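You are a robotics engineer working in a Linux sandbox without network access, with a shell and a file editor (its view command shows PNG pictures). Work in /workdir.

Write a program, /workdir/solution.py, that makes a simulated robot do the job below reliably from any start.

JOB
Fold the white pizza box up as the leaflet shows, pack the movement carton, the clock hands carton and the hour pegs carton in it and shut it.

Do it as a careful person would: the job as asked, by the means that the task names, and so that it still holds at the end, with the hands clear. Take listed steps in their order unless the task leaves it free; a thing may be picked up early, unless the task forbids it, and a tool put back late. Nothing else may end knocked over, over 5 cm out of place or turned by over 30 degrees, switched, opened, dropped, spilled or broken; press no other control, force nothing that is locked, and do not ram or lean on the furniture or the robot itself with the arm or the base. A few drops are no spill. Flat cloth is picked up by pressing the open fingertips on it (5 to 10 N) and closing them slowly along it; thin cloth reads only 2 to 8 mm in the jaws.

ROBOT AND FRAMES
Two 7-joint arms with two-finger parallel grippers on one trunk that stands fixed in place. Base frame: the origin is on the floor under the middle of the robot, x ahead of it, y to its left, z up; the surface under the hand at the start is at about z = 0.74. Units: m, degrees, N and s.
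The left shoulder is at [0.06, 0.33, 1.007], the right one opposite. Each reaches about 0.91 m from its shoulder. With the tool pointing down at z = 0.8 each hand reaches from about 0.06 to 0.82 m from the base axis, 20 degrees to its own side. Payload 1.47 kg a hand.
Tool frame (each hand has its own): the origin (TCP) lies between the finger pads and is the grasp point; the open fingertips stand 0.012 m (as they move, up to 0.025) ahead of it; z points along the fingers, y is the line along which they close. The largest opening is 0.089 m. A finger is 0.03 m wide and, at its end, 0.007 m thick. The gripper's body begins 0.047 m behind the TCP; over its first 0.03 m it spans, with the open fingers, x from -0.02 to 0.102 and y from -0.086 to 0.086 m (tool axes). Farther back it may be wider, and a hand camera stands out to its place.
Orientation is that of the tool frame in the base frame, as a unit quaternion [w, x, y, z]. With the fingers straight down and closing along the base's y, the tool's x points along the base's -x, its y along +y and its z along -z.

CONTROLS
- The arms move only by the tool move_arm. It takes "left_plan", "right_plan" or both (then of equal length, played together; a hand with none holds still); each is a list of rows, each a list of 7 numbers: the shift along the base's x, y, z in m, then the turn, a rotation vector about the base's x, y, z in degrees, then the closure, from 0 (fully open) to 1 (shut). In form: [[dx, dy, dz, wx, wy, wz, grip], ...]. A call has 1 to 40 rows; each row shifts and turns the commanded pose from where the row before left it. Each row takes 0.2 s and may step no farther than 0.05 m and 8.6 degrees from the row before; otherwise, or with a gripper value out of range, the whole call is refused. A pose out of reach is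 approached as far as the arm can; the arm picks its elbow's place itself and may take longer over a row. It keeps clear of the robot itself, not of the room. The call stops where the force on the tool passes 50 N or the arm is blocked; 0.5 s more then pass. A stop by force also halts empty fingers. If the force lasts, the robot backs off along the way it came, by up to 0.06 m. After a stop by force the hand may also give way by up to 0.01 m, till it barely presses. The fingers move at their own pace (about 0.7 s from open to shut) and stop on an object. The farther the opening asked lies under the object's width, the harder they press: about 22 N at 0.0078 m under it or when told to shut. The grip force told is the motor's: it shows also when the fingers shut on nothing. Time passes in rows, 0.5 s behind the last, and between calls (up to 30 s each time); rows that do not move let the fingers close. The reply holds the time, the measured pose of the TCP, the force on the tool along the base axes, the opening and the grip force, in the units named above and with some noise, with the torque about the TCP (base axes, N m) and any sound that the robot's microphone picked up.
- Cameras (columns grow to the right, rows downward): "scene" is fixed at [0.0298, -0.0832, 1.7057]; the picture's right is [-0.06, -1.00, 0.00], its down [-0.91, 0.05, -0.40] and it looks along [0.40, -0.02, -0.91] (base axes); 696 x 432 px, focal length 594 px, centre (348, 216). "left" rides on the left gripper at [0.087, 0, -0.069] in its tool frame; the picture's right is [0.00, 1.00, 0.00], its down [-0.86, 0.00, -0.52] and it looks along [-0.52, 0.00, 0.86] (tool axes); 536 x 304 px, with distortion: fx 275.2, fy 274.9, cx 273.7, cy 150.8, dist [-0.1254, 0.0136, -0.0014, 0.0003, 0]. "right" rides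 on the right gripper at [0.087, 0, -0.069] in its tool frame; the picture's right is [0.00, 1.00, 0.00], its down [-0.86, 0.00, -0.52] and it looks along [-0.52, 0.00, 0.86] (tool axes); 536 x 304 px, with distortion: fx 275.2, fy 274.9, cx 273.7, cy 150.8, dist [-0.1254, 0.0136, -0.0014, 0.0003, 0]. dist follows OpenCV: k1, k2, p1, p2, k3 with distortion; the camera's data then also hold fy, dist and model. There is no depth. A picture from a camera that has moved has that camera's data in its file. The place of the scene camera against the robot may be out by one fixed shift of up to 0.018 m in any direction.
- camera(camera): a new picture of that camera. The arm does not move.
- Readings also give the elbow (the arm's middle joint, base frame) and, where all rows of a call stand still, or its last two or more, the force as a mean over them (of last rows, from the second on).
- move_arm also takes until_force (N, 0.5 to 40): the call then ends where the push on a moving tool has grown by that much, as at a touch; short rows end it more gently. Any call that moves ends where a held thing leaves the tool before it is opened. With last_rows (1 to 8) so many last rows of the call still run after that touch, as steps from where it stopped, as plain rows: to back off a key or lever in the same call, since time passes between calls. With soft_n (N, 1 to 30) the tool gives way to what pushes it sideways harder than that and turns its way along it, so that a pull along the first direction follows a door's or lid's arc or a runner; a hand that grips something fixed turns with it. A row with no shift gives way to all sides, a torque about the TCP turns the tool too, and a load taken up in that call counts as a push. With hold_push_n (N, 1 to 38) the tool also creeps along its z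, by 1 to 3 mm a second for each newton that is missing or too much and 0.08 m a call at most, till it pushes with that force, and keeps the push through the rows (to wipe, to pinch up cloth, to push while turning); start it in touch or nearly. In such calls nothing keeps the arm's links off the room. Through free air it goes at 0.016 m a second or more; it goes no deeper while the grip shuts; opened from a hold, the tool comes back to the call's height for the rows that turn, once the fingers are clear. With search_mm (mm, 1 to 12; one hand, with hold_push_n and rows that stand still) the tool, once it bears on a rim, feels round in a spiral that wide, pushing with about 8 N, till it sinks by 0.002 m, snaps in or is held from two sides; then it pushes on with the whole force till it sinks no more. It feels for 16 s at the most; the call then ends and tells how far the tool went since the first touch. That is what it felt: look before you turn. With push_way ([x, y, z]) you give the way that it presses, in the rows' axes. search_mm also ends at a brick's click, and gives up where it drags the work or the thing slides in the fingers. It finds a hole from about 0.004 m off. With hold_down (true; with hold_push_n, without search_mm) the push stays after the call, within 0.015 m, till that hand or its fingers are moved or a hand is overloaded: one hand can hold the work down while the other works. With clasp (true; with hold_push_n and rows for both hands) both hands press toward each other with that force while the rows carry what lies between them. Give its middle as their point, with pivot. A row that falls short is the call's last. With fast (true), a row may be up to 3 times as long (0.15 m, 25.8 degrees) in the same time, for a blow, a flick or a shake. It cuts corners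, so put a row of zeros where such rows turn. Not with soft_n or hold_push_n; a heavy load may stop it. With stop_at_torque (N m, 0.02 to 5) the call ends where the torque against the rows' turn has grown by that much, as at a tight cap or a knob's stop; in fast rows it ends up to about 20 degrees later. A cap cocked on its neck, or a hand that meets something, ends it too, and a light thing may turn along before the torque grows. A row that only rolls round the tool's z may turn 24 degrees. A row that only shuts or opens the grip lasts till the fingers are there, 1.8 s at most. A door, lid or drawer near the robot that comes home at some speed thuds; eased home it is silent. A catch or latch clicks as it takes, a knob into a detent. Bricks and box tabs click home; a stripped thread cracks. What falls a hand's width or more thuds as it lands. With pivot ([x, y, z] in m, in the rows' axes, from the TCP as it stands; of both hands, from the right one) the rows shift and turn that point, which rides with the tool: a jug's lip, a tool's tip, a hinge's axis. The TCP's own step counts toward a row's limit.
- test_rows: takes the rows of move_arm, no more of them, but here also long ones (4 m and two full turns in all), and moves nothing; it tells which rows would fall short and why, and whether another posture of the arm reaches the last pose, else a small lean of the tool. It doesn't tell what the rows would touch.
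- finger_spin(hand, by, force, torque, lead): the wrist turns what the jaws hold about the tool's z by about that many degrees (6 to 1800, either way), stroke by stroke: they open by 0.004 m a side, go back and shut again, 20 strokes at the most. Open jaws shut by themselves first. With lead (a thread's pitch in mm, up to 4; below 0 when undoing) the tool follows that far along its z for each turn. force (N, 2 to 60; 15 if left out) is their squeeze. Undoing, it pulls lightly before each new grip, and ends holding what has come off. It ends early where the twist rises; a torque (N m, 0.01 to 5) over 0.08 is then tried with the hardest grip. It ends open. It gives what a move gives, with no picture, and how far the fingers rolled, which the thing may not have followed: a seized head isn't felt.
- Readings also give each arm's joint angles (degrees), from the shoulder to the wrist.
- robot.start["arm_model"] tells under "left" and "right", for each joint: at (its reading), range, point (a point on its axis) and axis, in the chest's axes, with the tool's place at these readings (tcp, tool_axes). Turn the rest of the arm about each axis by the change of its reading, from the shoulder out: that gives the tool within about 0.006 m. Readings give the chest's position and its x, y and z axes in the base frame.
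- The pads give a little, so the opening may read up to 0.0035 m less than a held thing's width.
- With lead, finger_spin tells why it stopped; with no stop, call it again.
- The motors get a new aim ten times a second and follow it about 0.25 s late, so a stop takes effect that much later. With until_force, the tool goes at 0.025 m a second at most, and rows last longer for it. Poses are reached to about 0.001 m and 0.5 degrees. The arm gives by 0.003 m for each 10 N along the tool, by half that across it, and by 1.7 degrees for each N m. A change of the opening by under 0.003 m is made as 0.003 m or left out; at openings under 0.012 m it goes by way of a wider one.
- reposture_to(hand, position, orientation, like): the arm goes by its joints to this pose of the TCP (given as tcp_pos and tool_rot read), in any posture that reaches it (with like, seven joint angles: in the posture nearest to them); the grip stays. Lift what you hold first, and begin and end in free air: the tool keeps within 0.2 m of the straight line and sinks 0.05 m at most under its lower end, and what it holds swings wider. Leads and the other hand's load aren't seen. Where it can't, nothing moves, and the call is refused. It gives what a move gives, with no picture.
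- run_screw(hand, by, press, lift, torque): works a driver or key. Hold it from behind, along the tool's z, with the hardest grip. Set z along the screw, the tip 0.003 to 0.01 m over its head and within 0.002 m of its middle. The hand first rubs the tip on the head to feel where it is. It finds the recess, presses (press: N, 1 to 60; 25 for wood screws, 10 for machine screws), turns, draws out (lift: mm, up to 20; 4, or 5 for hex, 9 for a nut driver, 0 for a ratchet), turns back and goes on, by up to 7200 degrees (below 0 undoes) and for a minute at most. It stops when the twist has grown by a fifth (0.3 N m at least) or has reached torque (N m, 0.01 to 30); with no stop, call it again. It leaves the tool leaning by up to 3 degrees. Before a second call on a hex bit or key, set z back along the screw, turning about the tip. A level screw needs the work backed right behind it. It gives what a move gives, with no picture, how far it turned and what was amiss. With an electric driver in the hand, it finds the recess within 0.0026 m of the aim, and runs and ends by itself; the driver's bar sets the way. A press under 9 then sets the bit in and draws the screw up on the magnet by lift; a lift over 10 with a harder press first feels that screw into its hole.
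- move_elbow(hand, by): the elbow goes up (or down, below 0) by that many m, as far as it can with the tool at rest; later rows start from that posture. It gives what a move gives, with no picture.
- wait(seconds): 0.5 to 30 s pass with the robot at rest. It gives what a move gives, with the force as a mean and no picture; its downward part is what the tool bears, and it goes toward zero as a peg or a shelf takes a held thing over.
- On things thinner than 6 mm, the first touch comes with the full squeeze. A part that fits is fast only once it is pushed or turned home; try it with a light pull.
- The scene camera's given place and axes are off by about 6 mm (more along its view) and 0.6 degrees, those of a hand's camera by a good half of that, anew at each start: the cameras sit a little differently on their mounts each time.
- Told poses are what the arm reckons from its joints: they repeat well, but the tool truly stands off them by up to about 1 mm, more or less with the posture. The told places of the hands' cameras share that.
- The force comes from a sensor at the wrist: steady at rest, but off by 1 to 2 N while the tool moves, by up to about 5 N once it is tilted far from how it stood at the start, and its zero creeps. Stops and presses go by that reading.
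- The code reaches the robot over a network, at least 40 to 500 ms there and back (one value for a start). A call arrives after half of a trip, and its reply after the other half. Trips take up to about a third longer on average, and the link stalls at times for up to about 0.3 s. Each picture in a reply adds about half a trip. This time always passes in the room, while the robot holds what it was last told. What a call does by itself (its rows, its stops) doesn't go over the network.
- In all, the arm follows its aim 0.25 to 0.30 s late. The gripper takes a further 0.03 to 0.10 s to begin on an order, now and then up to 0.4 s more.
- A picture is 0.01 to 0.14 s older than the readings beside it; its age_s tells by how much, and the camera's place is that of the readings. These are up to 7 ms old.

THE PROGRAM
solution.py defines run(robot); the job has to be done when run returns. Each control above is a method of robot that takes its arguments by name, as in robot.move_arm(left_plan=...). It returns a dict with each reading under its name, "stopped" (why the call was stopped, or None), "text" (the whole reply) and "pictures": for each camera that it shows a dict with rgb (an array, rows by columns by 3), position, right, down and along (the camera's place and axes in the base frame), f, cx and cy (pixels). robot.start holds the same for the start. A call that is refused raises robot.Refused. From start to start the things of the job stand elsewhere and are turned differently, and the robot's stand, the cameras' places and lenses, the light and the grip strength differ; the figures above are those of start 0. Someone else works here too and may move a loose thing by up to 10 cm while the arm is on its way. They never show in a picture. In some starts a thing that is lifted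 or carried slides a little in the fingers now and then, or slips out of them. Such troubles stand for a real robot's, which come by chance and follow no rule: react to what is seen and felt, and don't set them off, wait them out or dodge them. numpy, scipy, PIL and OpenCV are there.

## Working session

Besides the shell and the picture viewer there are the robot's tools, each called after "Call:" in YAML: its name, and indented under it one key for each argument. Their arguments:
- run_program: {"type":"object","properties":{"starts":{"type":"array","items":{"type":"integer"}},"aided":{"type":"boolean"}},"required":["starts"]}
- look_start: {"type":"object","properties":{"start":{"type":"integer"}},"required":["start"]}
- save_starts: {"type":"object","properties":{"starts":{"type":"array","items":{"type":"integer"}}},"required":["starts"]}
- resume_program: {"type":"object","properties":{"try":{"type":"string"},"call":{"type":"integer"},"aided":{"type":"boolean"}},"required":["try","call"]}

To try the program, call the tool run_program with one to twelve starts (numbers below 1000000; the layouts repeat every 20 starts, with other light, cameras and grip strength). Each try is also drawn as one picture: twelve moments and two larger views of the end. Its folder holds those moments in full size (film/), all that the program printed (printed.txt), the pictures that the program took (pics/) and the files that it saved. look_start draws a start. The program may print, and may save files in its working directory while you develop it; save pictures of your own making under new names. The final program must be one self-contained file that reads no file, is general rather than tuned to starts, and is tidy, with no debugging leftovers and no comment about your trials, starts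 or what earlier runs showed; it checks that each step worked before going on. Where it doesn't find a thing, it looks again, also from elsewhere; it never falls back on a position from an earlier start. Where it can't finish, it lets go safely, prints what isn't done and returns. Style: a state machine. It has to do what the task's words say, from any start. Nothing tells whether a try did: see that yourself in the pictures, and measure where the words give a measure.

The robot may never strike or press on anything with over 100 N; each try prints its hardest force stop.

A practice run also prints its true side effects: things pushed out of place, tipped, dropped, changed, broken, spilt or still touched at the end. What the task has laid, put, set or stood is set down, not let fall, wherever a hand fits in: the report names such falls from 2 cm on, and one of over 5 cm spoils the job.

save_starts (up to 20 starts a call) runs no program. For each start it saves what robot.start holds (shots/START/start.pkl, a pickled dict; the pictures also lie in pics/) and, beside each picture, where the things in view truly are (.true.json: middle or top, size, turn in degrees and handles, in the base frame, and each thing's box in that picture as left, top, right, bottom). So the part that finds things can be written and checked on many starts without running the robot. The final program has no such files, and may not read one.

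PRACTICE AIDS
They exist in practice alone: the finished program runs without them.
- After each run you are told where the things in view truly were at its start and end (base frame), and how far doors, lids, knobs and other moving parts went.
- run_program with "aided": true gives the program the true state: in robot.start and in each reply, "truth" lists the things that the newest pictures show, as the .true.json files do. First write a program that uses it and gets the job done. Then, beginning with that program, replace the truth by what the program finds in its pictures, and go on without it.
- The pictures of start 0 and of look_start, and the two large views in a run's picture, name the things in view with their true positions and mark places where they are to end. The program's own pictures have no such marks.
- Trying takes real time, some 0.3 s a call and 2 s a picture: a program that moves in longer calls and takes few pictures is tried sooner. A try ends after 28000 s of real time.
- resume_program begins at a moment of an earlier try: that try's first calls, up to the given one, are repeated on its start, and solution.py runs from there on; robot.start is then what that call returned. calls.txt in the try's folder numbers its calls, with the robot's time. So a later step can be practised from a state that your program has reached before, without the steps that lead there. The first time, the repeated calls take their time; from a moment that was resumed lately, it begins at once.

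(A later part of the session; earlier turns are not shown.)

View /workdir/v/a.png

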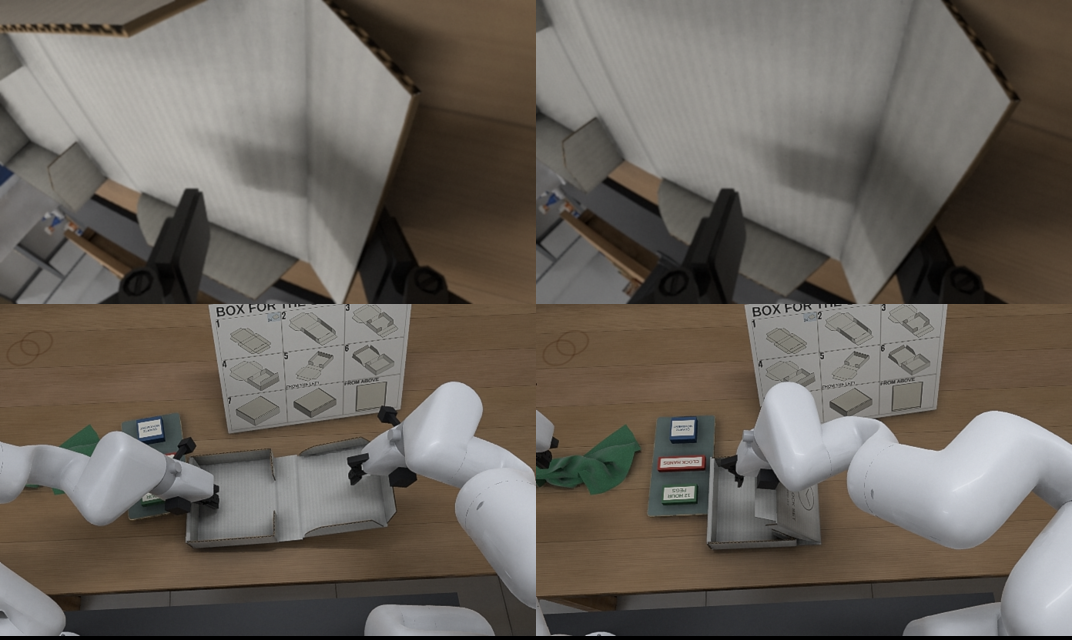

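```bash
cd /workdir; ls; ls dev; wc -l dev/*.py; cat dev/lib.py
```

```text
dev
pics
runs
shots
solution.py
start0
v
base.py
comp.py
e1.py
e2.py
e3.py
e4.py
geo0.py
last.sh
lib.py
mk.sh
ops.py
poses.json
rect.py
top.py
   12 dev/base.py
   19 dev/comp.py
   14 dev/e1.py
    9 dev/e2.py
   10 dev/e3.py
    2 dev/e4.py
   27 dev/geo0.py
  196 dev/lib.py
  278 dev/ops.py
   34 dev/rect.py
   16 dev/top.py
  617 total
import numpy as np, cv2, math, time, re
from scipy.spatial.transform import Rotation as Rot
np.set_printoptions(precision=1, suppress=True, linewidth=200)
X,Y,Z=np.eye(3)
_LOG=[]
def print(*a):
    if not _LOG: _LOG.append(open('log.txt','w'))
    _LOG[0].write(' '.join(str(x) for x in a)+'\n'); _LOG[0].flush()
def q2R(q): return Rot.from_quat([q[1], q[2], q[3], q[0]]).as_matrix()
def R2q(R):
    q = Rot.from_matrix(R).as_quat(); return [float(q[3]), float(q[0]), float(q[1]), float(q[2])]
def unit(a): a=np.asarray(a,float); return a/np.linalg.norm(a)
def rot(axis, deg): return Rot.from_rotvec(unit(axis) * math.radians(deg)).as_matrix()
def rv(R): return np.degrees(Rot.from_matrix(R).as_rotvec())
def frame(z,x):
    z=unit(z); x=unit(np.asarray(x,float)-z*np.dot(x,z)); return np.column_stack([x,np.cross(z,x),z])
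DOWN = np.diag([-1.0, 1.0, -1.0])
def tipz(w):
    y=w/2+0.026-0.035
    return 0.059098+math.sqrt(0.055**2-y*y)+0.061-0.15
def V(*a): return np.array(a,float)
def rodr(a,th):
    K=np.array([[0,-a[2],a[1]],[a[2],0,-a[0]],[-a[1],a[0],0]]); return np.eye(3)+math.sin(th)*K+(1-math.cos(th))*K@K
class Kin:
    def __init__(s,m,chest):
        s.at=np.radians(m['at']); s.lim=np.radians(m['range']); s.pt=np.array(m['point'])+chest
        s.ax=np.array([unit(a) for a in m['axis']]); s.tcp=np.array(m['tcp'])+chest
        A=np.array(m['tool_axes']).T; u,_,vt=np.linalg.svd(A); s.Rt=u@vt
    def fk(s,q):
        R=np.eye(3); t=np.zeros(3); P=[];A=[]
        for i in range(7):
            P.append(R@s.pt[i]+t); A.append(R@s.ax[i])
            Q=rodr(s.ax[i],q[i]-s.at[i]); t=R@(s.pt[i]-Q@s.pt[i])+t; R=R@Q
        return R@s.tcp+t,R@s.Rt,np.array(P),np.array(A)
    def ik(s,p,R,q,n=60,pull=0.3):
        q=np.array(q,float)
        for it in range(n):
            p0,R0,P,A=s.fk(q)
            e=np.r_[p-p0,0.3*np.radians(rv(R@R0.T))]
            J=np.vstack([np.cross(A,p0-P).T,0.3*A.T])
            Ji=J.T@np.linalg.inv(J@J.T+1e-4*np.eye(6))
            pref=np.zeros(7); pref[2]=-q[2]*pull*(it<n-8)
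            dq=Ji@e+(np.eye(7)-Ji@J)@pref
            q+=dq*min(1,0.3/(np.abs(dq).max()+1e-9))
        q[6]=(q[6]+np.pi)%(2*np.pi)-np.pi
        return q,np.linalg.norm(e)
    def solve(s,p,R):
        d=p-s.pt[0]; q=np.radians([s.ax[0][2]*np.degrees(np.arctan2(d[1],d[0])),0,0,0,0,0,0])
        q[1:]=np.radians([10,0,70,0,60,0])
        q[6]=np.radians(rv(R@s.fk(q)[1].T)@s.fk(q)[3][6])
        return s.ik(p,R,q)
class Stop(Exception): pass
class Rig:
    strict=True
    def __init__(s,robot):
        s.robot=robot; s.r=robot.start; s.n=0
        if "left_tcp_pos" not in s.r: s.r={**s.r,**robot.wait(seconds=0.5)}; s.n=1
        s.p={};s.R={};s.g={}
        s.kin={h:Kin(robot.start['arm_model'][h],np.array(robot.start['chest position'])) for h in ('left','right')}
        for h in ('left','right'):
            s.sync(h); s.g[h]=float(np.clip(1-s.r[h+'_width']/0.0888,0,1))
        s.T={}; s.note()
        s.o=None
    def note(s):
        for t in s.r.get('truth',[]) or []: s.T[t['name'].replace('white pizza box ','')]=t
    def set_box(s,x,y,yaw): s.o=V(x,y,0.74); s.B=rot(Z,yaw)
    def box_truth(s):
        s.r=s.robot.camera(camera='scene'); s.n+=1; s.note()
        b=s.T['white pizza box']; yaw=b['yaw']+180
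        now={t['name'].replace('white pizza box ',''):t for t in s.r['truth']}
        for n,sg in (('back wall',-1),('front wall',1)):
            pass
        s.set_box(b['centre'][0],b['centre'][1],yaw)
    def sync(s,h):
        s.p[h]=np.array(s.r[h+'_tcp_pos']); s.R[h]=q2R(s.r[h+'_tool_rot'])
        f=np.array(s.r[h+'_force'])
        if np.linalg.norm(f)>1.6: s.p[h]=s.p[h]-s.C(h)@f
    def C(s,h):
        p,R,P,A=s.kin[h].fk(np.radians(s.r[h+'_joint angles'])); J=np.cross(A,p+R[:,2]*0.02-P).T
        return 1.05*(J@np.diag(1/V(1500,1500,1000,1000,1000,800,800))@J.T+R@np.diag([.15e-3,.15e-3,.3e-3])@R.T)
    def give(s,h,f):
        """box mm that the tool gives under the box-frame force f"""
        return s.B.T@s.C(h)@s.B@f*1000
    def W(s,pb): return s.o+s.B@(np.asarray(pb,float)/1000)
    def toB(s,p): return (np.asarray(p)-s.o)@s.B*1000
    def pose(s,pb,Rb,g,pt=None):
        """tool point pt (mm; z from the fingertips) at pb (box mm)"""
        R=s.B@Rb; off=V(0,0,tipz(0.0888*(1-g)))
        if pt is not None: off=off+np.asarray(pt,float)/1000
        return (s.W(pb)-R@off,R,g)
    def tip(s,h,pt=(0,0,0)):
        R=q2R(s.r[h+'_tool_rot'])
        return s.toB(np.array(s.r[h+'_tcp_pos'])+R@(V(0,0,tipz(s.r[h+'_width']))+V(*pt)/1000))
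    def force(s,h): return np.array(s.r[h+'_force'])@s.B
    def rows(s,h,poses,step,turn):
        p,R=s.p[h],s.R[h]; out=[]
        for (p1,R1,g) in poses:
            d=p1-p; w=rv(R1@R.T)
            n=int(max(1,np.ceil(max(np.linalg.norm(d)/step,np.linalg.norm(w)/turn)-1e-6)))
            out+=[[*map(float,d/n),*map(float,w/n),float(g)] for _ in range(n)]
            p,R=p1,R1
        return out
    def go(s,left=None,right=None,step=0.04,turn=8,tag='',**kw):
        plan={}
        for h,ps in (('left',left),('right',right)):
            if ps is None: continue
            if isinstance(ps,tuple): ps=[ps]
            plan[h]=(s.rows(h,ps,step,turn),ps[-1])
        n=max(len(v[0]) for v in plan.values())
        for h,(rows,last) in plan.items(): rows+=[[0,0,0,0,0,0,rows[-1][6]]]*(n-len(rows))
        i=0
        while i<n:
            s.r=s.robot.move_arm(**{h+'_plan':v[0][i:i+40] for h,v in plan.items()},**kw); s.n+=1
            if s.r['stopped'] and 'left the tool' in s.r['stopped']:
                s.log(tag+' (left)',plan)
                i+=int(re.search(r'row (\d+)',s.r['stopped']).group(1)); s.r['stopped']=None; continue
            if s.r['stopped']: break
            i+=40
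        for h,(rows,last) in plan.items():
            s.g[h]=last[2]
            s.p[h],s.R[h]=last[0],last[1]
        s.note()
        s.log(tag,plan)
        for h in plan: s.sync(h)
        for k in s.r:
            if 'out of reach' in k and s.strict: raise Stop(k+' '+str(s.r[k]))
        if s.r['stopped'] and 'as was asked' not in s.r['stopped'] and s.strict: raise Stop(s.r['stopped'])
        return s.r['stopped']
    def log(s,tag,hands=('left','right')):
        t=f"[{s.n}] {s.r['time']:.1f} {tag}"
        for h in hands:
            e=(np.array(s.r[h+'_tcp_pos'])-s.p[h])@s.B*1000
            t+=f" | {h[0]} tip{s.tip(h)} err{e} rot{np.linalg.norm(rv(q2R(s.r[h+'_tool_rot'])@s.R[h].T)):.1f} F{s.force(h)} w{s.r[h+'_width']*1000:.1f}"
        if s.r['stopped']: t+=' STOP '+(str(s.r['stopped'])[:130] if 'as was asked' not in s.r['stopped'] else 'touch')
        for k in s.r:
            if 'sound' in k or 'heard' in k or 'reach' in k: t+=f'\n      !! {k}={s.r[k]}'
        print(t)
        with open('joints.txt','a') as f: f.write(repr((tag,s.r['left_joint angles'],s.r['right_joint angles'],[str(s.r[k]) for k in s.r if 'out of reach' in k],s.r['stopped']))+'\n')
    def rel(s,h,d,g=None,**kw):
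        return s.go(**{h:(s.p[h]+s.B@V(*d)/1000,s.R[h],s.g[h] if g is None else g)},**kw)
    def look(s,cam='scene',tag=''):
        s.r={**s.r,**s.robot.camera(camera=cam)}; s.n+=1; s.note()
        now={t['name'].replace('white pizza box ',''):t for t in s.r.get('truth',[])}
        b=now.get('white pizza box')
        print(f"[{s.n}] look {cam} {tag}", (b['centre'],b['yaw'],b['tilt']) if b else None, {''.join(w[0] for w in k.split()) if k!='lid' else k:t['now'] for k,t in now.items() if 'now' in t and abs(t['now'])>0.5})
        return s.r['pictures'][cam]
    def wait(s,t=0.5,tag='wait',hands=('left','right')):
        s.r=s.robot.wait(seconds=t); s.n+=1; s.log(tag,hands)
    def swing(s,h,pose):
        """poses that lead to pose, rolling the way that the wrist allows"""
        p1,R1,g=pose; p0,R0=s.p[h],s.R[h]
        q1,e=s.kin[h].solve(p1,R1); q0=np.radians(s.r[h+'_joint angles'])
        k=s.kin[h]; sg=np.sign(k.ax[6]@k.Rt[:,2])
        want=np.degrees(q1[6]-q0[6])*sg
        ax=np.cross(R0[:,2],R1[:,2]); an=math.degrees(math.atan2(np.linalg.norm(ax),R0[:,2]@R1[:,2]))
        ax=ax if an>1e-3 else X
        D=(rot(ax,an)@R0).T@R1; tw=math.degrees(math.atan2(D[1,0],D[0,0]))
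        tw+=360*round((want-tw)/360)
        n=int(max(1,np.ceil(max(np.linalg.norm(p1-p0)/0.045,math.hypot(an,tw)/8))))
        if e>0.001: print('   swing',h,'q',np.degrees(q1),round(e,4),'twist',round(tw))
        return [(p0+(p1-p0)*i/n,rot(ax,an*i/n)@R0@rot(Z,tw*i/n),g) for i in range(1,n+1)]
    def fly(s,left=None,right=None,**kw):
        st=s.go(left=left and s.swing('left',left),right=right and s.swing('right',right),step=0.05,turn=8.5,**kw)
        return st
    def still(s,h,n): return [(s.p[h],s.R[h],s.g[h])]*n
    def way(s,d): return list(map(float,s.B@unit(d)))
    def hold(s,h,F,n=3): s.go(**{h:s.still(h,n)},hold_push_n=F,hold_down=True,push_way=[0,0,-1],tag='hold')
    def off(s,h,d,**kw):
        s.rel(h,d,**kw); s.sync(h)
    def retruth(s,cam='scene'):
        s.look(cam); now={t['name'].replace('white pizza box ',''):t for t in s.r['truth']}
        M={'white pizza box':(0,0),'back wall':(0,-91.6),'front wall':(0,91.5),'left side':(96.5,0),'right side':(-96.5,0)}
        A=np.array([M[k] for k in M if k in now])/1000; Bp=np.array([(now[k].get('pivot') or now[k]['centre'])[:2] for k in M if k in now])
        a,b=A-A.mean(0),Bp-Bp.mean(0)
        yaw=math.degrees(math.atan2((a[:,0]*b[:,1]-a[:,1]*b[:,0]).sum(),(a*b).sum()))
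        o=Bp.mean(0)-rot(Z,yaw)[:2,:2]@A.mean(0); s.set_box(o[0],o[1],yaw); print('   box',(o*1000).round(1),round(yaw,2))
    def about(s,h,pt,Rb,d=(0,0,0),n=1):
        """n poses that turn the commanded pose by Rb (box axes) about tool point pt and shift it by d"""
        p,R=s.p[h],s.R[h]; off=V(0,0,tipz(0.0888*(1-s.g[h])))+V(*pt)/1000; c=p+R@off; w=s.B@rv(Rb); out=[]
        for i in range(1,n+1):
            Q=Rot.from_rotvec(np.radians(w*i/n)).as_matrix()@R
            out.append((c+s.B@V(*d)/1000*i/n-Q@off,Q,s.g[h]))
        return out

    def ang(s,*names,cams=('scene','left','right')):
        got={}
        for c in cams:
            s.r={**s.r,**s.robot.camera(camera=c)}; s.n+=1
            for t in s.r['truth']:
                if 'now' in t: got[t['name'].replace('white pizza box ','')]=t['now']
            if all(n in got for n in names): break
        print('   angles',{''.join(w[0] for w in k.split()) if k!='lid' else k:v for k,v in got.items() if abs(v)>0.5})
        return [got.get(n) for n in names]
def run(robot):
    try: main(robot)
    except Stop as e: print('STOPPED',e)
```

```bash
cd /workdir; cat dev/ops.py; echo ------; cat dev/e1.py; cat dev/last.sh; cat dev/mk.sh
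```

```text
def drag(g,h,goal,camera,at=(0,0),F=10):
    """drag the blank so that its frame comes to goal (x,y,yaw); tool x along camera (box axes)"""
    R=frame(-Z,camera)
    g.fly(**{h:g.pose((*at,40),R,0)})
    g.go(**{h:g.pose((*at,8),R,0)})
    g.rel(h,(0,0,-15),until_force=3,step=0.003,tag='touch')
    g.go(**{h:g.still(h,2)},hold_push_n=F,tag='press')
    z=g.p[h][2]; g.set_box(*goal); p,Rw,_=g.pose((*at,3),R,0); p[2]=z
    g.go(**{h:(p,Rw,0)},hold_push_n=F,step=0.012,turn=4,tag='drag')
def lean_frame(way,deg,cam):
    return rot(np.cross(Z,way),deg)@frame(-Z,cam)
def hold_on(g,h,at,R,push=V(0,0,0),F=30,fly=True,z=3):
    if fly: g.fly(**{h:g.pose((*at,max(75,z+40)),R,1)})
    g.go(**{h:g.pose((*at,z+12),R,1)})
    g.rel(h,(0,0,-20),until_force=3,step=0.004,tag='touch')
    f=push+Z*F; way=-unit(g.give(h,f))
    g.go(**{h:g.still(h,4)},hold_push_n=float(-f@way),hold_down=True,push_way=g.way(way),tag='hold')
def scoop_frame(e,cam,phi,twist=0,roll=0):
    b=np.cross(Z,e)
    return rot(Z,twist)@rot(e,roll)@rot(b,phi)@frame(-Z,cam)
def follow(g,h,path,**kw):
    """play the nominal path as steps from wherever the hand is aimed now"""
    g.p[h],g.R[h]=path[0][0],path[0][1]
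    return g.go(**{h:path[1:]},**kw)

def scoop(g,h,H,e,L,cam,lean=20,F=7,l0=5):
    """raise the flap with hinge point H, outward way e and length L to 36 degrees; gives the hinge as felt"""
    gr=0.3; w=88.8*(1-gr)/2; b=np.cross(Z,e)
    s=np.sign(frame(-Z,cam)[:,1]@e); k=np.sign(cam@b)
    A=(15*k,s*w,0); B=(-15*k,s*w,0)
    R=scoop_frame(e,cam,l0,8)
    g.fly(**{h:g.pose(H+e*(L+6)+Z*25,R,gr,A)})
    g.go(**{h:g.pose(H+e*(L+4)+Z*4,R,gr,A)})
    g.rel(h,(0,0,-15),until_force=2,step=0.002,tag='touch table')
    kw=dict(hold_push_n=F,push_way=g.way(-e))
    sink=max(0,g.give(h,e*F+Z*0.5)[2]); print('   sink',round(sink,2))
    g.go(**{h:g.about(h,A,np.eye(3),-Z*sink,2)+g.about(h,A,np.eye(3),-Z*sink,1)*2},tag='press',**kw)
    g.go(**{h:g.about(h,B,rot(e,11),(0,0,0.5),6)},tag='roll',**kw)
    g.go(**{h:g.about(h,A,rot(Z,-12),(0,0,0),4)},tag='twist',**kw)
    def corner(t):
        a=math.radians(t); return H+e*(L*math.cos(a)+1.5*math.sin(a))+Z*(1.5+L*math.sin(a)-1.5*math.cos(a))
    t0=math.degrees(5.1/L)
    def at(t):
        phi=np.interp(t,(t0,30),(l0,lean)); f=np.interp(t,(t0,30),(1,0)); d=np.interp(t,(t0,36),(4.5,6))
        R=scoop_frame(e,cam,phi,-4*f,11*f)
        return g.pose(corner(t)+R[:,2]*d,R,gr,B)
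    follow(g,h,[at(t) for t in np.linspace(t0,36,11)],tag='up',**kw)
    tip=g.tip(h,(0,s*w,0)); want=corner(36)+scoop_frame(e,cam,lean)[:,2]*6
    print('   felt offset',tip-want)
    if g.force(h)@e<2: raise Stop('flap lost')
    return H+e*((tip-want)@e)+b*((tip-H)@b)
def arc_pose(g,H,e,L,cam,t,lean,gr,h=None):
    """outer pad's tip bears on the flap at t degrees"""
    w=88.8*(1-gr)/2; s=np.sign(frame(-Z,cam)[:,1]@e); a=math.radians(t)
    d=e*math.cos(a)+Z*math.sin(a); n=Z*math.cos(a)-e*math.sin(a)
    R=scoop_frame(e,cam,lean); P=H+Z*1.5-n*1.5
    if h: P=P+g.give(h,n*np.interp(t,(36,125),(6,4.5)))
    k=np.interp(t,(36,90-lean),(6,11))
    tip=P+d*L+R[:,2]*k if t<90-lean else P+d*(L-11)
    return g.pose(tip,R,gr,(0,s*w,0)),tip
def arc(g,h,H,e,L,cam,t0,top,lean=20,g0=0.3):
    ts=np.linspace(t0,top,int((top-t0)/8)+2)[1:]
    gr=lambda t: float(np.interp(t,(70,115),(g0,0.7)))
    g.go(**{h:[arc_pose(g,H,e,L,cam,t,lean,gr(t),h)[0] for t in ts]},tag=f'arc {top}')
    s=np.sign(frame(-Z,cam)[:,1]@e); tip=g.tip(h,(0,s*g.r[h+'_width']*500,0))-H-Z*1.5
    t=math.degrees(math.atan2(tip[2],tip@e)+math.asin(1.5/math.hypot(tip[2],tip@e)))
    print('   reckoned angle',round(t,1)); return t
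def fold(g,h,name,H,e,L,cam,top,hold=4,lean=12):
    H=scoop(g,h,H,e,L,cam,lean=lean)
    arc(g,h,H,e,L,cam,36,top,lean); g.wait(hold,hands=[h]); g.ang(name)
    g.off(h,e*15+Z*45); return g.ang(name)[0]
def carry(g,h,H,e,cam,t,goal,r=20):
    R=scoop_frame(e,cam,90-t)
    P=lambda r,gr,lift=0: g.pose(H+Z*(1.5+lift)-R[:,2]*r,R,gr)
    g.fly(**{h:P(75,0.6)}); g.go(**{h:P(r,0.6)},step=0.02); g.go(**{h:P(r,1)},tag='pinch')
    up=P(r,1,2); g.set_box(*goal)
    g.go(**{h:[up,P(r,1,2),P(r,1,0.5)]},step=0.015,turn=4,tag='carry')
    g.go(**{h:P(r,0.6,0.5)},tag='open'); g.go(**{h:P(80,0.6)})
def ear(g,h,su,sv,side,cam,top=155,hold=3,lean=None):
    R=frame(-Z,cam) if lean is None else lean_frame(*lean,cam)
    H=V(su*(96.5+25*math.cos(math.radians(side))),sv*88,0)
    def at(t,z=20):
        a=math.radians(t); d=sv*Y*math.cos(a)-su*X*math.sin(a); n=-su*X*math.cos(a)-sv*Y*math.sin(a)
        k=15*abs(n@R[:,0])+7*abs(n@R[:,1])
        return g.pose(H+38*d-(k+1.5)*n+Z*z,R,1)
    g.fly(**{h:at(-22,80)}); g.go(**{h:at(-22)},step=0.03)
    g.go(**{h:[at(t) for t in np.linspace(-10,top,14)]},tag='ear'); g.wait(hold,hands=[h])
    name=('left' if su>0 else 'right')+(' front' if sv>0 else ' back')+' ear'
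    g.ang(name,cams=['scene'])
    g.go(**{h:[at(t) for t in np.linspace(top,95,5)]+[at(95,80)]},tag='back'); g.ang(name,cams=['scene'])
def chain(t1,t2,t3,rho,out=1.5):
    """point on the inner wall's outer face"""
    a1,a2,a3=np.radians([t1,t1+t2,t1+t2+t3]); D=lambda a:V(0,math.cos(a),math.sin(a))
    return V(0,91.5,1.5)+49*D(a1)+7.1*D(a2)+rho*D(a3)+out*D(a3-np.pi/2)
def knee_pose(g,cam,t1,k,lam,gr,over,twist=0,roll=0,x=0,u=0):
    """outer pad on the inner wall: front wall at t1, fold k"""
    k3=min(k/2,12); ab=t1+k; R=scoop_frame(Y,cam,lam,twist,roll); s=np.sign(R[:,1]@Y)
    c=chain(t1,k-k3,k3,45)+R[:,2]*over if ab<90-lam else chain(t1,k-k3,k3,45-over)
    return g.pose(c+X*u,R,gr,(x,s*44.4*(1-gr),0))
def wall_pose(g,cam,t1,lam,gr,over,u=0):
    """outer pad on the front wall's top fold"""
    R=scoop_frame(Y,cam,lam); s=np.sign(R[:,1]@Y); a=math.radians(t1)
    d=V(0,math.cos(a),math.sin(a)); P=V(u,91.5,1.5)+1.5*V(0,d[2],-d[1])
    c=P+49*d+R[:,2]*over if t1<90-lam else P+(49-over)*d
    return g.pose(c,R,gr,(0,s*44.4*(1-gr),0))
def roll_pose(g,cam,al,lam,t1=92,rho=34,u=0):
    R=scoop_frame(Y,cam,lam); s=np.sign(R[:,1]@Y); k=al-t1; k2=min(k-10,90)
    i=chain(t1,k2,k-k2,rho)+X*u; w=(92-i[1])/math.cos(math.radians(lam)); gr=1-w/88.8
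    return g.pose(i,R,gr,(0,-s*w/2,0))
def press_pose(g,H,e,L,cam,t,lam=0,over=10):
    """closed fingers bear on the flap's outer face at t degrees"""
    R=scoop_frame(e,cam,lam); s=np.sign(R[:,1]@e); a=math.radians(t)
    d=e*math.cos(a)+Z*math.sin(a); n=Z*math.cos(a)-e*math.sin(a); P=H+Z*1.5-n*1.5
    c=P+d*L+R[:,2]*over if t<90-lam else P+d*(L-over)
    return g.pose(c,R,1,(0,-s*7,0))
def reckon(g,h,H,e,cam,lam=0):
    s=np.sign(scoop_frame(e,cam,lam)[:,1]@e); c=g.tip(h,(0,-s*7,0))-H-Z*1.5
    return math.degrees(math.atan2(c[2],c@e)+math.asin(1.5/math.hypot(c[2],c@e)))%360
def press(g,h,H,e,L,cam,t0,goal,hold=4,over=8,first=135,Fmax=30,approach=True,name=None):
    R=frame(-Z,cam); P=lambda t: press_pose(g,H,e,L,cam,t,0,over)
    if approach:
        p0=P(t0); g.fly(**{h:(p0[0]+Z*0.045,R,1)}); g.go(**{h:p0})
        g.go(**{h:[P(t) for t in np.linspace(t0,first,9)[1:]]},tag=f'press {first}')
    for i in range(7):
        t=reckon(g,h,H,e,cam); print('   reckoned',round(t,1))
        if t>goal-1.5 or g.force(h)[2]>Fmax: break
        p=np.array(g.r[h+'_tcp_pos']); want=P(min(goal+1,t+9))[0]
        g.go(**{h:(want+(g.p[h]-p),R,1)},step=0.003,tag='more')
    a=math.radians(t); n=Z*math.cos(a)-e*math.sin(a); f=-g.force(h)@n
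    if f>7: g.go(**{h:(np.array(g.r[h+'_tcp_pos'])+g.B@g.give(h,n*7)/1000,R,1)},tag='ease')
    g.wait(hold,hands=[h]); print('   reckoned',round(reckon(g,h,H,e,cam),1))
    if name: g.ang(name)
    g.off(h,(0,0,60),step=0.012)
def ear(g,h,su,sv,side,cam,top=155,hold=3,z=8,t0=-45):
    R=frame(-Z,cam); H=V(su*(96.5+z*math.cos(math.radians(side))),sv*88,0)
    def at(t,z=z):
        a=math.radians(t); d=sv*Y*math.cos(a)-su*X*math.sin(a); n=-su*X*math.cos(a)-sv*Y*math.sin(a)
        k=15*abs(n@R[:,0])+7*abs(n@R[:,1])
        return g.pose(H+36*d-(k+1.5)*n+Z*z,R,1)
    g.fly(**{h:at(t0,75)}); g.go(**{h:at(t0)},step=0.03)
    g.go(**{h:[at(t) for t in np.linspace(t0,top,15)[1:]]},tag='ear'); g.wait(hold,hands=[h])
    g.go(**{h:[at(t) for t in np.linspace(top,70,5)[1:]]+[at(70,75)]},tag='back')
def precrease(g,h,cam):
    gr=0.3; e=Y; H=V(-15*np.sign(cam@X),91.5,0); L=101.1; F=7; l0=8
    w=88.8*(1-gr)/2; b=np.cross(Z,e)
    s=np.sign(frame(-Z,cam)[:,1]@e); k=np.sign(cam@b)
    A=(15*k,s*w,0); B=(-15*k,s*w,0)
    R=scoop_frame(e,cam,l0,8)
    g.fly(**{h:g.pose(H+e*(L+6)+Z*25,R,gr,A)})
    g.go(**{h:g.pose(H+e*(L+4)+Z*4,R,gr,A)})
    g.rel(h,(0,0,-15),until_force=2,step=0.002,tag='touch table')
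    kw=dict(hold_push_n=F,push_way=g.way(-e))
    sink=max(0,g.give(h,e*F+Z*0.5)[2])
    g.go(**{h:g.about(h,A,np.eye(3),-Z*sink,2)+g.about(h,A,np.eye(3),-Z*sink,1)*2},tag='press',**kw)
    g.go(**{h:g.about(h,B,rot(e,11),(0,0,0.5),6)},tag='roll',**kw)
    g.go(**{h:g.about(h,A,rot(Z,-12),(0,0,0),4)},tag='twist',**kw)
    def P(t1,kn,lam,over,f=0): return knee_pose(g,cam,t1,kn,lam,gr,over,-4*f,11*f,-15*k)
    path=[P(np.interp(f,(0,1),(11,1)),np.interp(f,(0,1),(14,6)),np.interp(f,(0,1),(5,8)),np.interp(f,(0,1),(6,4.5)),f) for f in np.linspace(1,0,7)]
    follow(g,h,path,tag='up',**kw)
    T=np.array([(11,14,5,6),(16,25,2,6),(20,37,0,6),(23,50,-3,7),(32,65,-3,10),(55,55,0,12),(88,48,0,12)],float)
    g.go(**{h:[knee_pose(g,cam,*(a+(b-a)*f)[:3],gr,(a+(b-a)*f)[3]) for a,b in zip(T,T[1:]) for f in (0.33,0.67,1)]},tag='crease')
    g.wait(1.5,hands=[h]); g.ang('front wall',cams=['scene'])
    g.go(**{h:[knee_pose(g,cam,t,k,0,gr,12) for t,k in ((75,40),(60,30),(45,22))]}); g.off(h,(0,20,40))
def push_pose(g,cam,t1,k,rho,lam=0):
    R=scoop_frame(Y,cam,lam); s=np.sign(R[:,1]@Y)
    ab=t1+k; k2=min(k-10,90); c=chain(t1,k2,k-k2,rho) if ab>90 else chain(t1,k2,k-k2,45)-Z*(45-rho)
    f=np.interp(ab+lam,(176,184),(7,-7))
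    return g.pose(c,R,1,(0,-s*f,0))
def jaw_pose(g,cam,al,lam,rho=36,t1=90,k2=82,shut=False,up=0):
    R=scoop_frame(Y,cam,lam); s=np.sign(R[:,1]@Y); k=al-t1; k2=min(k*0.65,k2)
    i=chain(t1,k2,k-k2,rho)+Z*up; n=s*R[:,1]
    w=(93.3-i[1])/n[1] if lam>=0 else (V(0,93.3,50)-i)@n
    p,Rw,_=g.pose(i,R,1-w/88.8,(0,-s*w/2,0))
    return p,Rw,1 if shut else 1-w/88.8

def raise_flap(g,h,name,H,e,L,cam,goal=165,top=100,Fmax=15):
    H=scoop(g,h,H,e,L,cam,lean=12,l0=8)
    arc(g,h,H,e,L,cam,36,top,12); g.wait(1,hands=[h])
    g.off(h,e*15+Z*45); t,=g.ang(name)
    press(g,h,H,e,L,cam,15,goal,Fmax=Fmax,name=name); return g.ang(name)[0]
def scoop(g,h,H,e,L,cam,lean=12,F=10,l0=3.5,gr=0.1,ro=7,tw=5):
    w=88.8*(1-gr)/2; b=np.cross(Z,e)
    s=np.sign(frame(-Z,cam)[:,1]@e); k=np.sign(cam@b)
    A=(15*k,s*w,0); B=(-15*k,s*w,0)
    R=scoop_frame(e,cam,l0,tw)
    g.fly(**{h:g.pose(H+b*15+e*(L+6)+Z*25,R,gr,A)})
    g.go(**{h:g.pose(H+b*15+e*(L+4)+Z*4,R,gr,A)})
    g.rel(h,(0,0,-15),until_force=2,step=0.002,tag='touch table')
    kw=dict(hold_push_n=F,push_way=g.way(-e))
    sink=max(0,g.give(h,e*F+Z*0.5)[2]); print('   sink',round(sink,2))
    g.go(**{h:g.about(h,A,np.eye(3),-Z*sink,2)+g.about(h,A,np.eye(3),-Z*sink,1)*4},tag='press',**kw)
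    g.go(**{h:g.about(h,B,rot(e,ro),(0,0,0.3),4)},tag='roll',**kw)
    g.go(**{h:g.about(h,A,rot(Z,-tw-3),(0,0,0),3)},tag='twist',**kw)
    def corner(t):
        a=math.radians(t); return H+e*(L*math.cos(a)+1.5*math.sin(a))+Z*(1.5+L*math.sin(a)-1.5*math.cos(a))
    t0=math.degrees(3.2/L)
    def at(t):
        phi=np.interp(t,(t0,22),(l0,lean)); f=np.interp(t,(t0,30),(1,0)); d=np.interp(t,(t0,36),(3,6))
        R=scoop_frame(e,cam,phi,-3*f,ro*f)
        return g.pose(corner(t)+R[:,2]*d,R,gr,B)
    follow(g,h,[at(t) for t in np.linspace(t0,36,11)],tag='up',**kw)
    tip=g.tip(h,(0,s*g.r[h+'_width']*500,0)); want=corner(36)+scoop_frame(e,cam,lean)[:,2]*6
    print('   felt offset',tip-want)
    if g.force(h)@e<2: raise Stop('flap lost')
    return H+b*((tip-H)@b)
def raise_flap(g,h,name,H,e,L,cam,goal=165,top=100,Fmax=15):
    H=scoop(g,h,H,e,L,cam); g.ang(name,cams=[h])
    arc(g,h,H,e,L,cam,36,top,12,0.1); g.wait(1,hands=[h])
    g.off(h,e*15+Z*45); t,=g.ang(name,cams=[h])
    press(g,h,H,e,L,cam,15,goal,Fmax=Fmax,name=name); return g.ang(name,cams=[h])[0]
def pack(g,h,name,wd,ht,spot,under=3):
    t=g.T[name]; c=g.toB(np.array(t['centre'])); a=math.radians(t['yaw']); d=g.B.T@V(math.cos(a),math.sin(a),0); d*=np.sign(d@Y)
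    print(t); R=frame(-Z,d); op=1-(wd+16)/88.8; sh=1-(wd-under)/88.8; z=12+3
    g.fly(**{h:g.pose((c[0],c[1],90),R,op)}); p=g.pose((c[0],c[1],z),R,sh)
    g.go(**{h:(p[0],p[1],op)},step=0.02); g.go(**{h:[p]*3},tag='grip'); print('   grip force',g.r[h+'_grasp_force'])
    g.off(h,(0,0,75),tag='lift'); R=frame(-Z,Y)
    g.go(**{h:g.pose((*spot,85),R,sh)}); g.go(**{h:g.pose((*spot,12),R,sh)},step=0.02)
    g.rel(h,(0,0,-10),until_force=2,step=0.003,tag='set'); g.rel(h,(0,0,0),g=1-(wd+12)/88.8); g.off(h,(0,0,80))
def lidpt(t1,t2,rho,out=1.5):
    D=lambda a:V(0,-math.cos(math.radians(a)),math.sin(math.radians(a)))
    return V(0,-91.6,1.5)+49.1*D(t1)+rho*D(t1+t2)+out*D(t1+t2-90)
def lid_pose(g,cam,t1,t2,lam,gr,over,tw=0,ro=0,x=0,u=0):
    e=-Y; R=scoop_frame(e,cam,lam,tw,ro); s=np.sign(R[:,1]@e)
    c=lidpt(t1,t2,174.8)+R[:,2]*over if t1+t2<90-lam else lidpt(t1,t2,174.8-over)
    return g.pose(c+X*u,R,gr,(x,s*44.4*(1-gr),0))
def lid_scoop(g,h,cam,F=5,l0=5,gr=0.25,ro=9,tw=5):
    e=-Y; H=V(0,-91.6,0); L=224
    w=88.8*(1-gr)/2; b=np.cross(Z,e)
    s=np.sign(frame(-Z,cam)[:,1]@e); k=np.sign(cam@b)
    A=(15*k,s*w,0); B=(-15*k,s*w,0)
    R=scoop_frame(e,cam,l0,tw)
    g.fly(**{h:g.pose(H+b*15+e*(L+6)+Z*65,R,gr,A)})
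    g.go(**{h:g.pose(H+b*15+e*(L+4)+Z*4,R,gr,A)},step=0.02)
    g.rel(h,(0,0,-15),until_force=2,step=0.002,tag='touch table')
    kw=dict(hold_push_n=F,push_way=g.way(-e))
    g.go(**{h:g.still(h,6)},tag='press',**kw)
    g.go(**{h:g.about(h,B,rot(e,ro),(0,0,0.3),4)},tag='roll',**kw)
    g.go(**{h:g.about(h,A,rot(Z,-tw-3),(0,0,0),3)},tag='twist',**kw); g.ang('lid',cams=[h])
    def at(t):
        f=np.interp(t,(1.2,15),(1,0))
        return lid_pose(g,cam,t*0.57,t*0.43,np.interp(t,(1.2,12),(l0,15)),gr,np.interp(t,(1.2,35),(4,7)),-3*f,ro*f,-15*k)
    follow(g,h,[at(t) for t in np.linspace(1.2,35,14)],tag='up',**kw); g.ang('lid','back wall')
def flappt(t1,t2,t3,d):
    D=lambda a:V(0,-math.cos(math.radians(a)),math.sin(math.radians(a)))
    return lidpt(t1,t2,173.3,0)+d*D(t1+t2+t3)+1.5*D(t1+t2+t3-90)
def span_pose(g,cam,a,b):
    """pad tips at a (back) and b (front)"""
    d=b-a; w=np.linalg.norm(d); lam=math.degrees(math.atan2(d[2],d[1]))
    return g.pose((a+b)/2,scoop_frame(-Y,cam,lam),1-w/88.8)
def lid_up(g,h,cam):
    lid_scoop(g,h,cam)
    T=np.array([(20,15,7,15),(45,15,12,15),(72,15,20,15),(90,20,25,15),(90,40,28,15)],float)
    g.go(right=[lid_pose(g,cam,c[0],c[1],c[3],0.25,c[2]) for a,b in zip(T,T[1:]) for c in np.linspace(a,b,6)[1:]],tag='lid up')
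    g.off('left',(0,30,30)); g.fly(left=g.pose((0,420,250),frame(-Z,X),1))
    g.go(right=[lid_pose(g,cam,90,t,15,0.25,28) for t in np.linspace(40,62,5)[1:]],tag='lid down'); g.ang('lid','back wall')
def lid_frame(cam,lam,tw=0,ro=0): return rot(X,lam)@rot(Z,tw)@rot(-Y,ro)@frame(-Z,cam)
def lid_pose(g,cam,t1,t2,lam,gr,over,tw=0,ro=0,x=0,u=0):
    e=-Y; R=lid_frame(cam,lam,tw,ro); s=np.sign(R[:,1]@e)
    c=lidpt(t1,t2,174.8)+R[:,2]*over if t1+t2<90-lam else lidpt(t1,t2,174.8-over)
    return g.pose(c+X*u,R,gr,(x,s*44.4*(1-gr),0))
def lid_scoop(g,h,cam,F=5,l0=25,gr=0.25,ro=15,tw=5,sg=-1):
    e=-Y; H=V(0,-91.6,0); L=224
    w=88.8*(1-gr)/2; b=np.cross(Z,e)*sg; ro*=sg; tw*=sg
    s=np.sign(frame(-Z,cam)[:,1]@e); k=np.sign(cam@b)
    A=(15*k,s*w,0); B=(-15*k,s*w,0)
    R=lid_frame(cam,l0,tw,-tw/2)
    g.fly(**{h:g.pose(H+b*15+e*(L+22)+Z*65,R,gr,A)})
    g.go(**{h:[g.pose(H+b*15+e*(L+22)+Z*7,R,gr,A),g.pose(H+b*15+e*(L+6)+Z*7,R,gr,A)]},step=0.02)
    g.rel(h,(0,0,-15),until_force=2,step=0.002,tag='touch table')
    kw=dict(hold_push_n=F,push_way=g.way(-e))
    g.go(**{h:g.still(h,7)},tag='press',**kw)
    R1=lid_frame(cam,l0,tw,ro); R2=lid_frame(cam,l0,-3*sg,ro)
    g.go(**{h:g.about(h,A,R1@R.T,(0,0,10),6)},tag='roll',**kw); g.ang('lid',cams=[h])
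    g.go(**{h:g.about(h,A,R2@R1.T,(0,0,0),3)},tag='twist',**kw); g.ang('lid',cams=[h])
    def at(t):
        f=np.interp(t,(2.6,20),(1,0))
        return lid_pose(g,cam,t*0.57,t*0.43,np.interp(t,(15,35),(l0,15)),gr,np.interp(t,(2.6,35),(5,8)),-3*f*sg,ro*f,-15*k)
    follow(g,h,[at(t) for t in np.linspace(2.6,35,14)],tag='up',**kw); g.ang('lid','back wall')
------
def main(robot):
    g=Rig(robot); g.set_box(0.3762,-0.0622,-1.22)
    h='right'; cam=X; N=('lid','back wall','lid flap')
    lid_up(g,h,cam); g.retruth()
    def P(t1,t2,t3,d=27,lift=0): return span_pose(g,cam,lidpt(90,t2,146.8)+Z*lift,flappt(t1,t2,t3,d))
    g.go(right=[P(90,62,45)]*2,tag='span'); g.ang(*N)
    g.go(right=[P(90,62,t) for t in (52,60,68,75)],tag='bend'); g.ang(*N)
    g.go(right=[P(90,62,t) for t in (82,90,97,104)],tag='bend'); g.ang(*N)
    g.go(right=[P(90,t,104) for t in (66,70,73,76)],tag='down'); g.ang(*N)
    g.go(right=[P(90,t,104) for t in (77.5,79,80)],tag='down'); g.ang(*N)
    g.go(right=(g.p[h]+g.B@V(0,0.008,0.012),g.R[h],g.g[h]-0.2),tag='let go'); g.off(h,(0,0,50)); g.ang(*N)
    R=frame(-Z,cam); g.go(right=g.pose((0,55,120),R,1)); g.go(right=g.pose((0,55,90),R,1))
    g.go(right=g.pose((0,60,52),R,1),step=0.008,tag='press'); g.ang(*N); g.wait(4,hands=[h]); g.off(h,(0,0,100),step=0.02); g.ang(*N)
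    g.wait(20,hands=[h]); g.ang(*N); g.look('right')
#!/bin/bash
cd /workdir; d=$(ls -d runs/* | tail -1); echo $d; date; cat $(find $d -name log.txt) | sed "s/'\([lr][bf]e\|[lr]s\|iw\|wt\|fw\)': [0-9.]*,\? \?//g" | cut -c1-${1:-220}
#!/bin/bash
cd /workdir; cat dev/lib.py "$@" > solution.py
```

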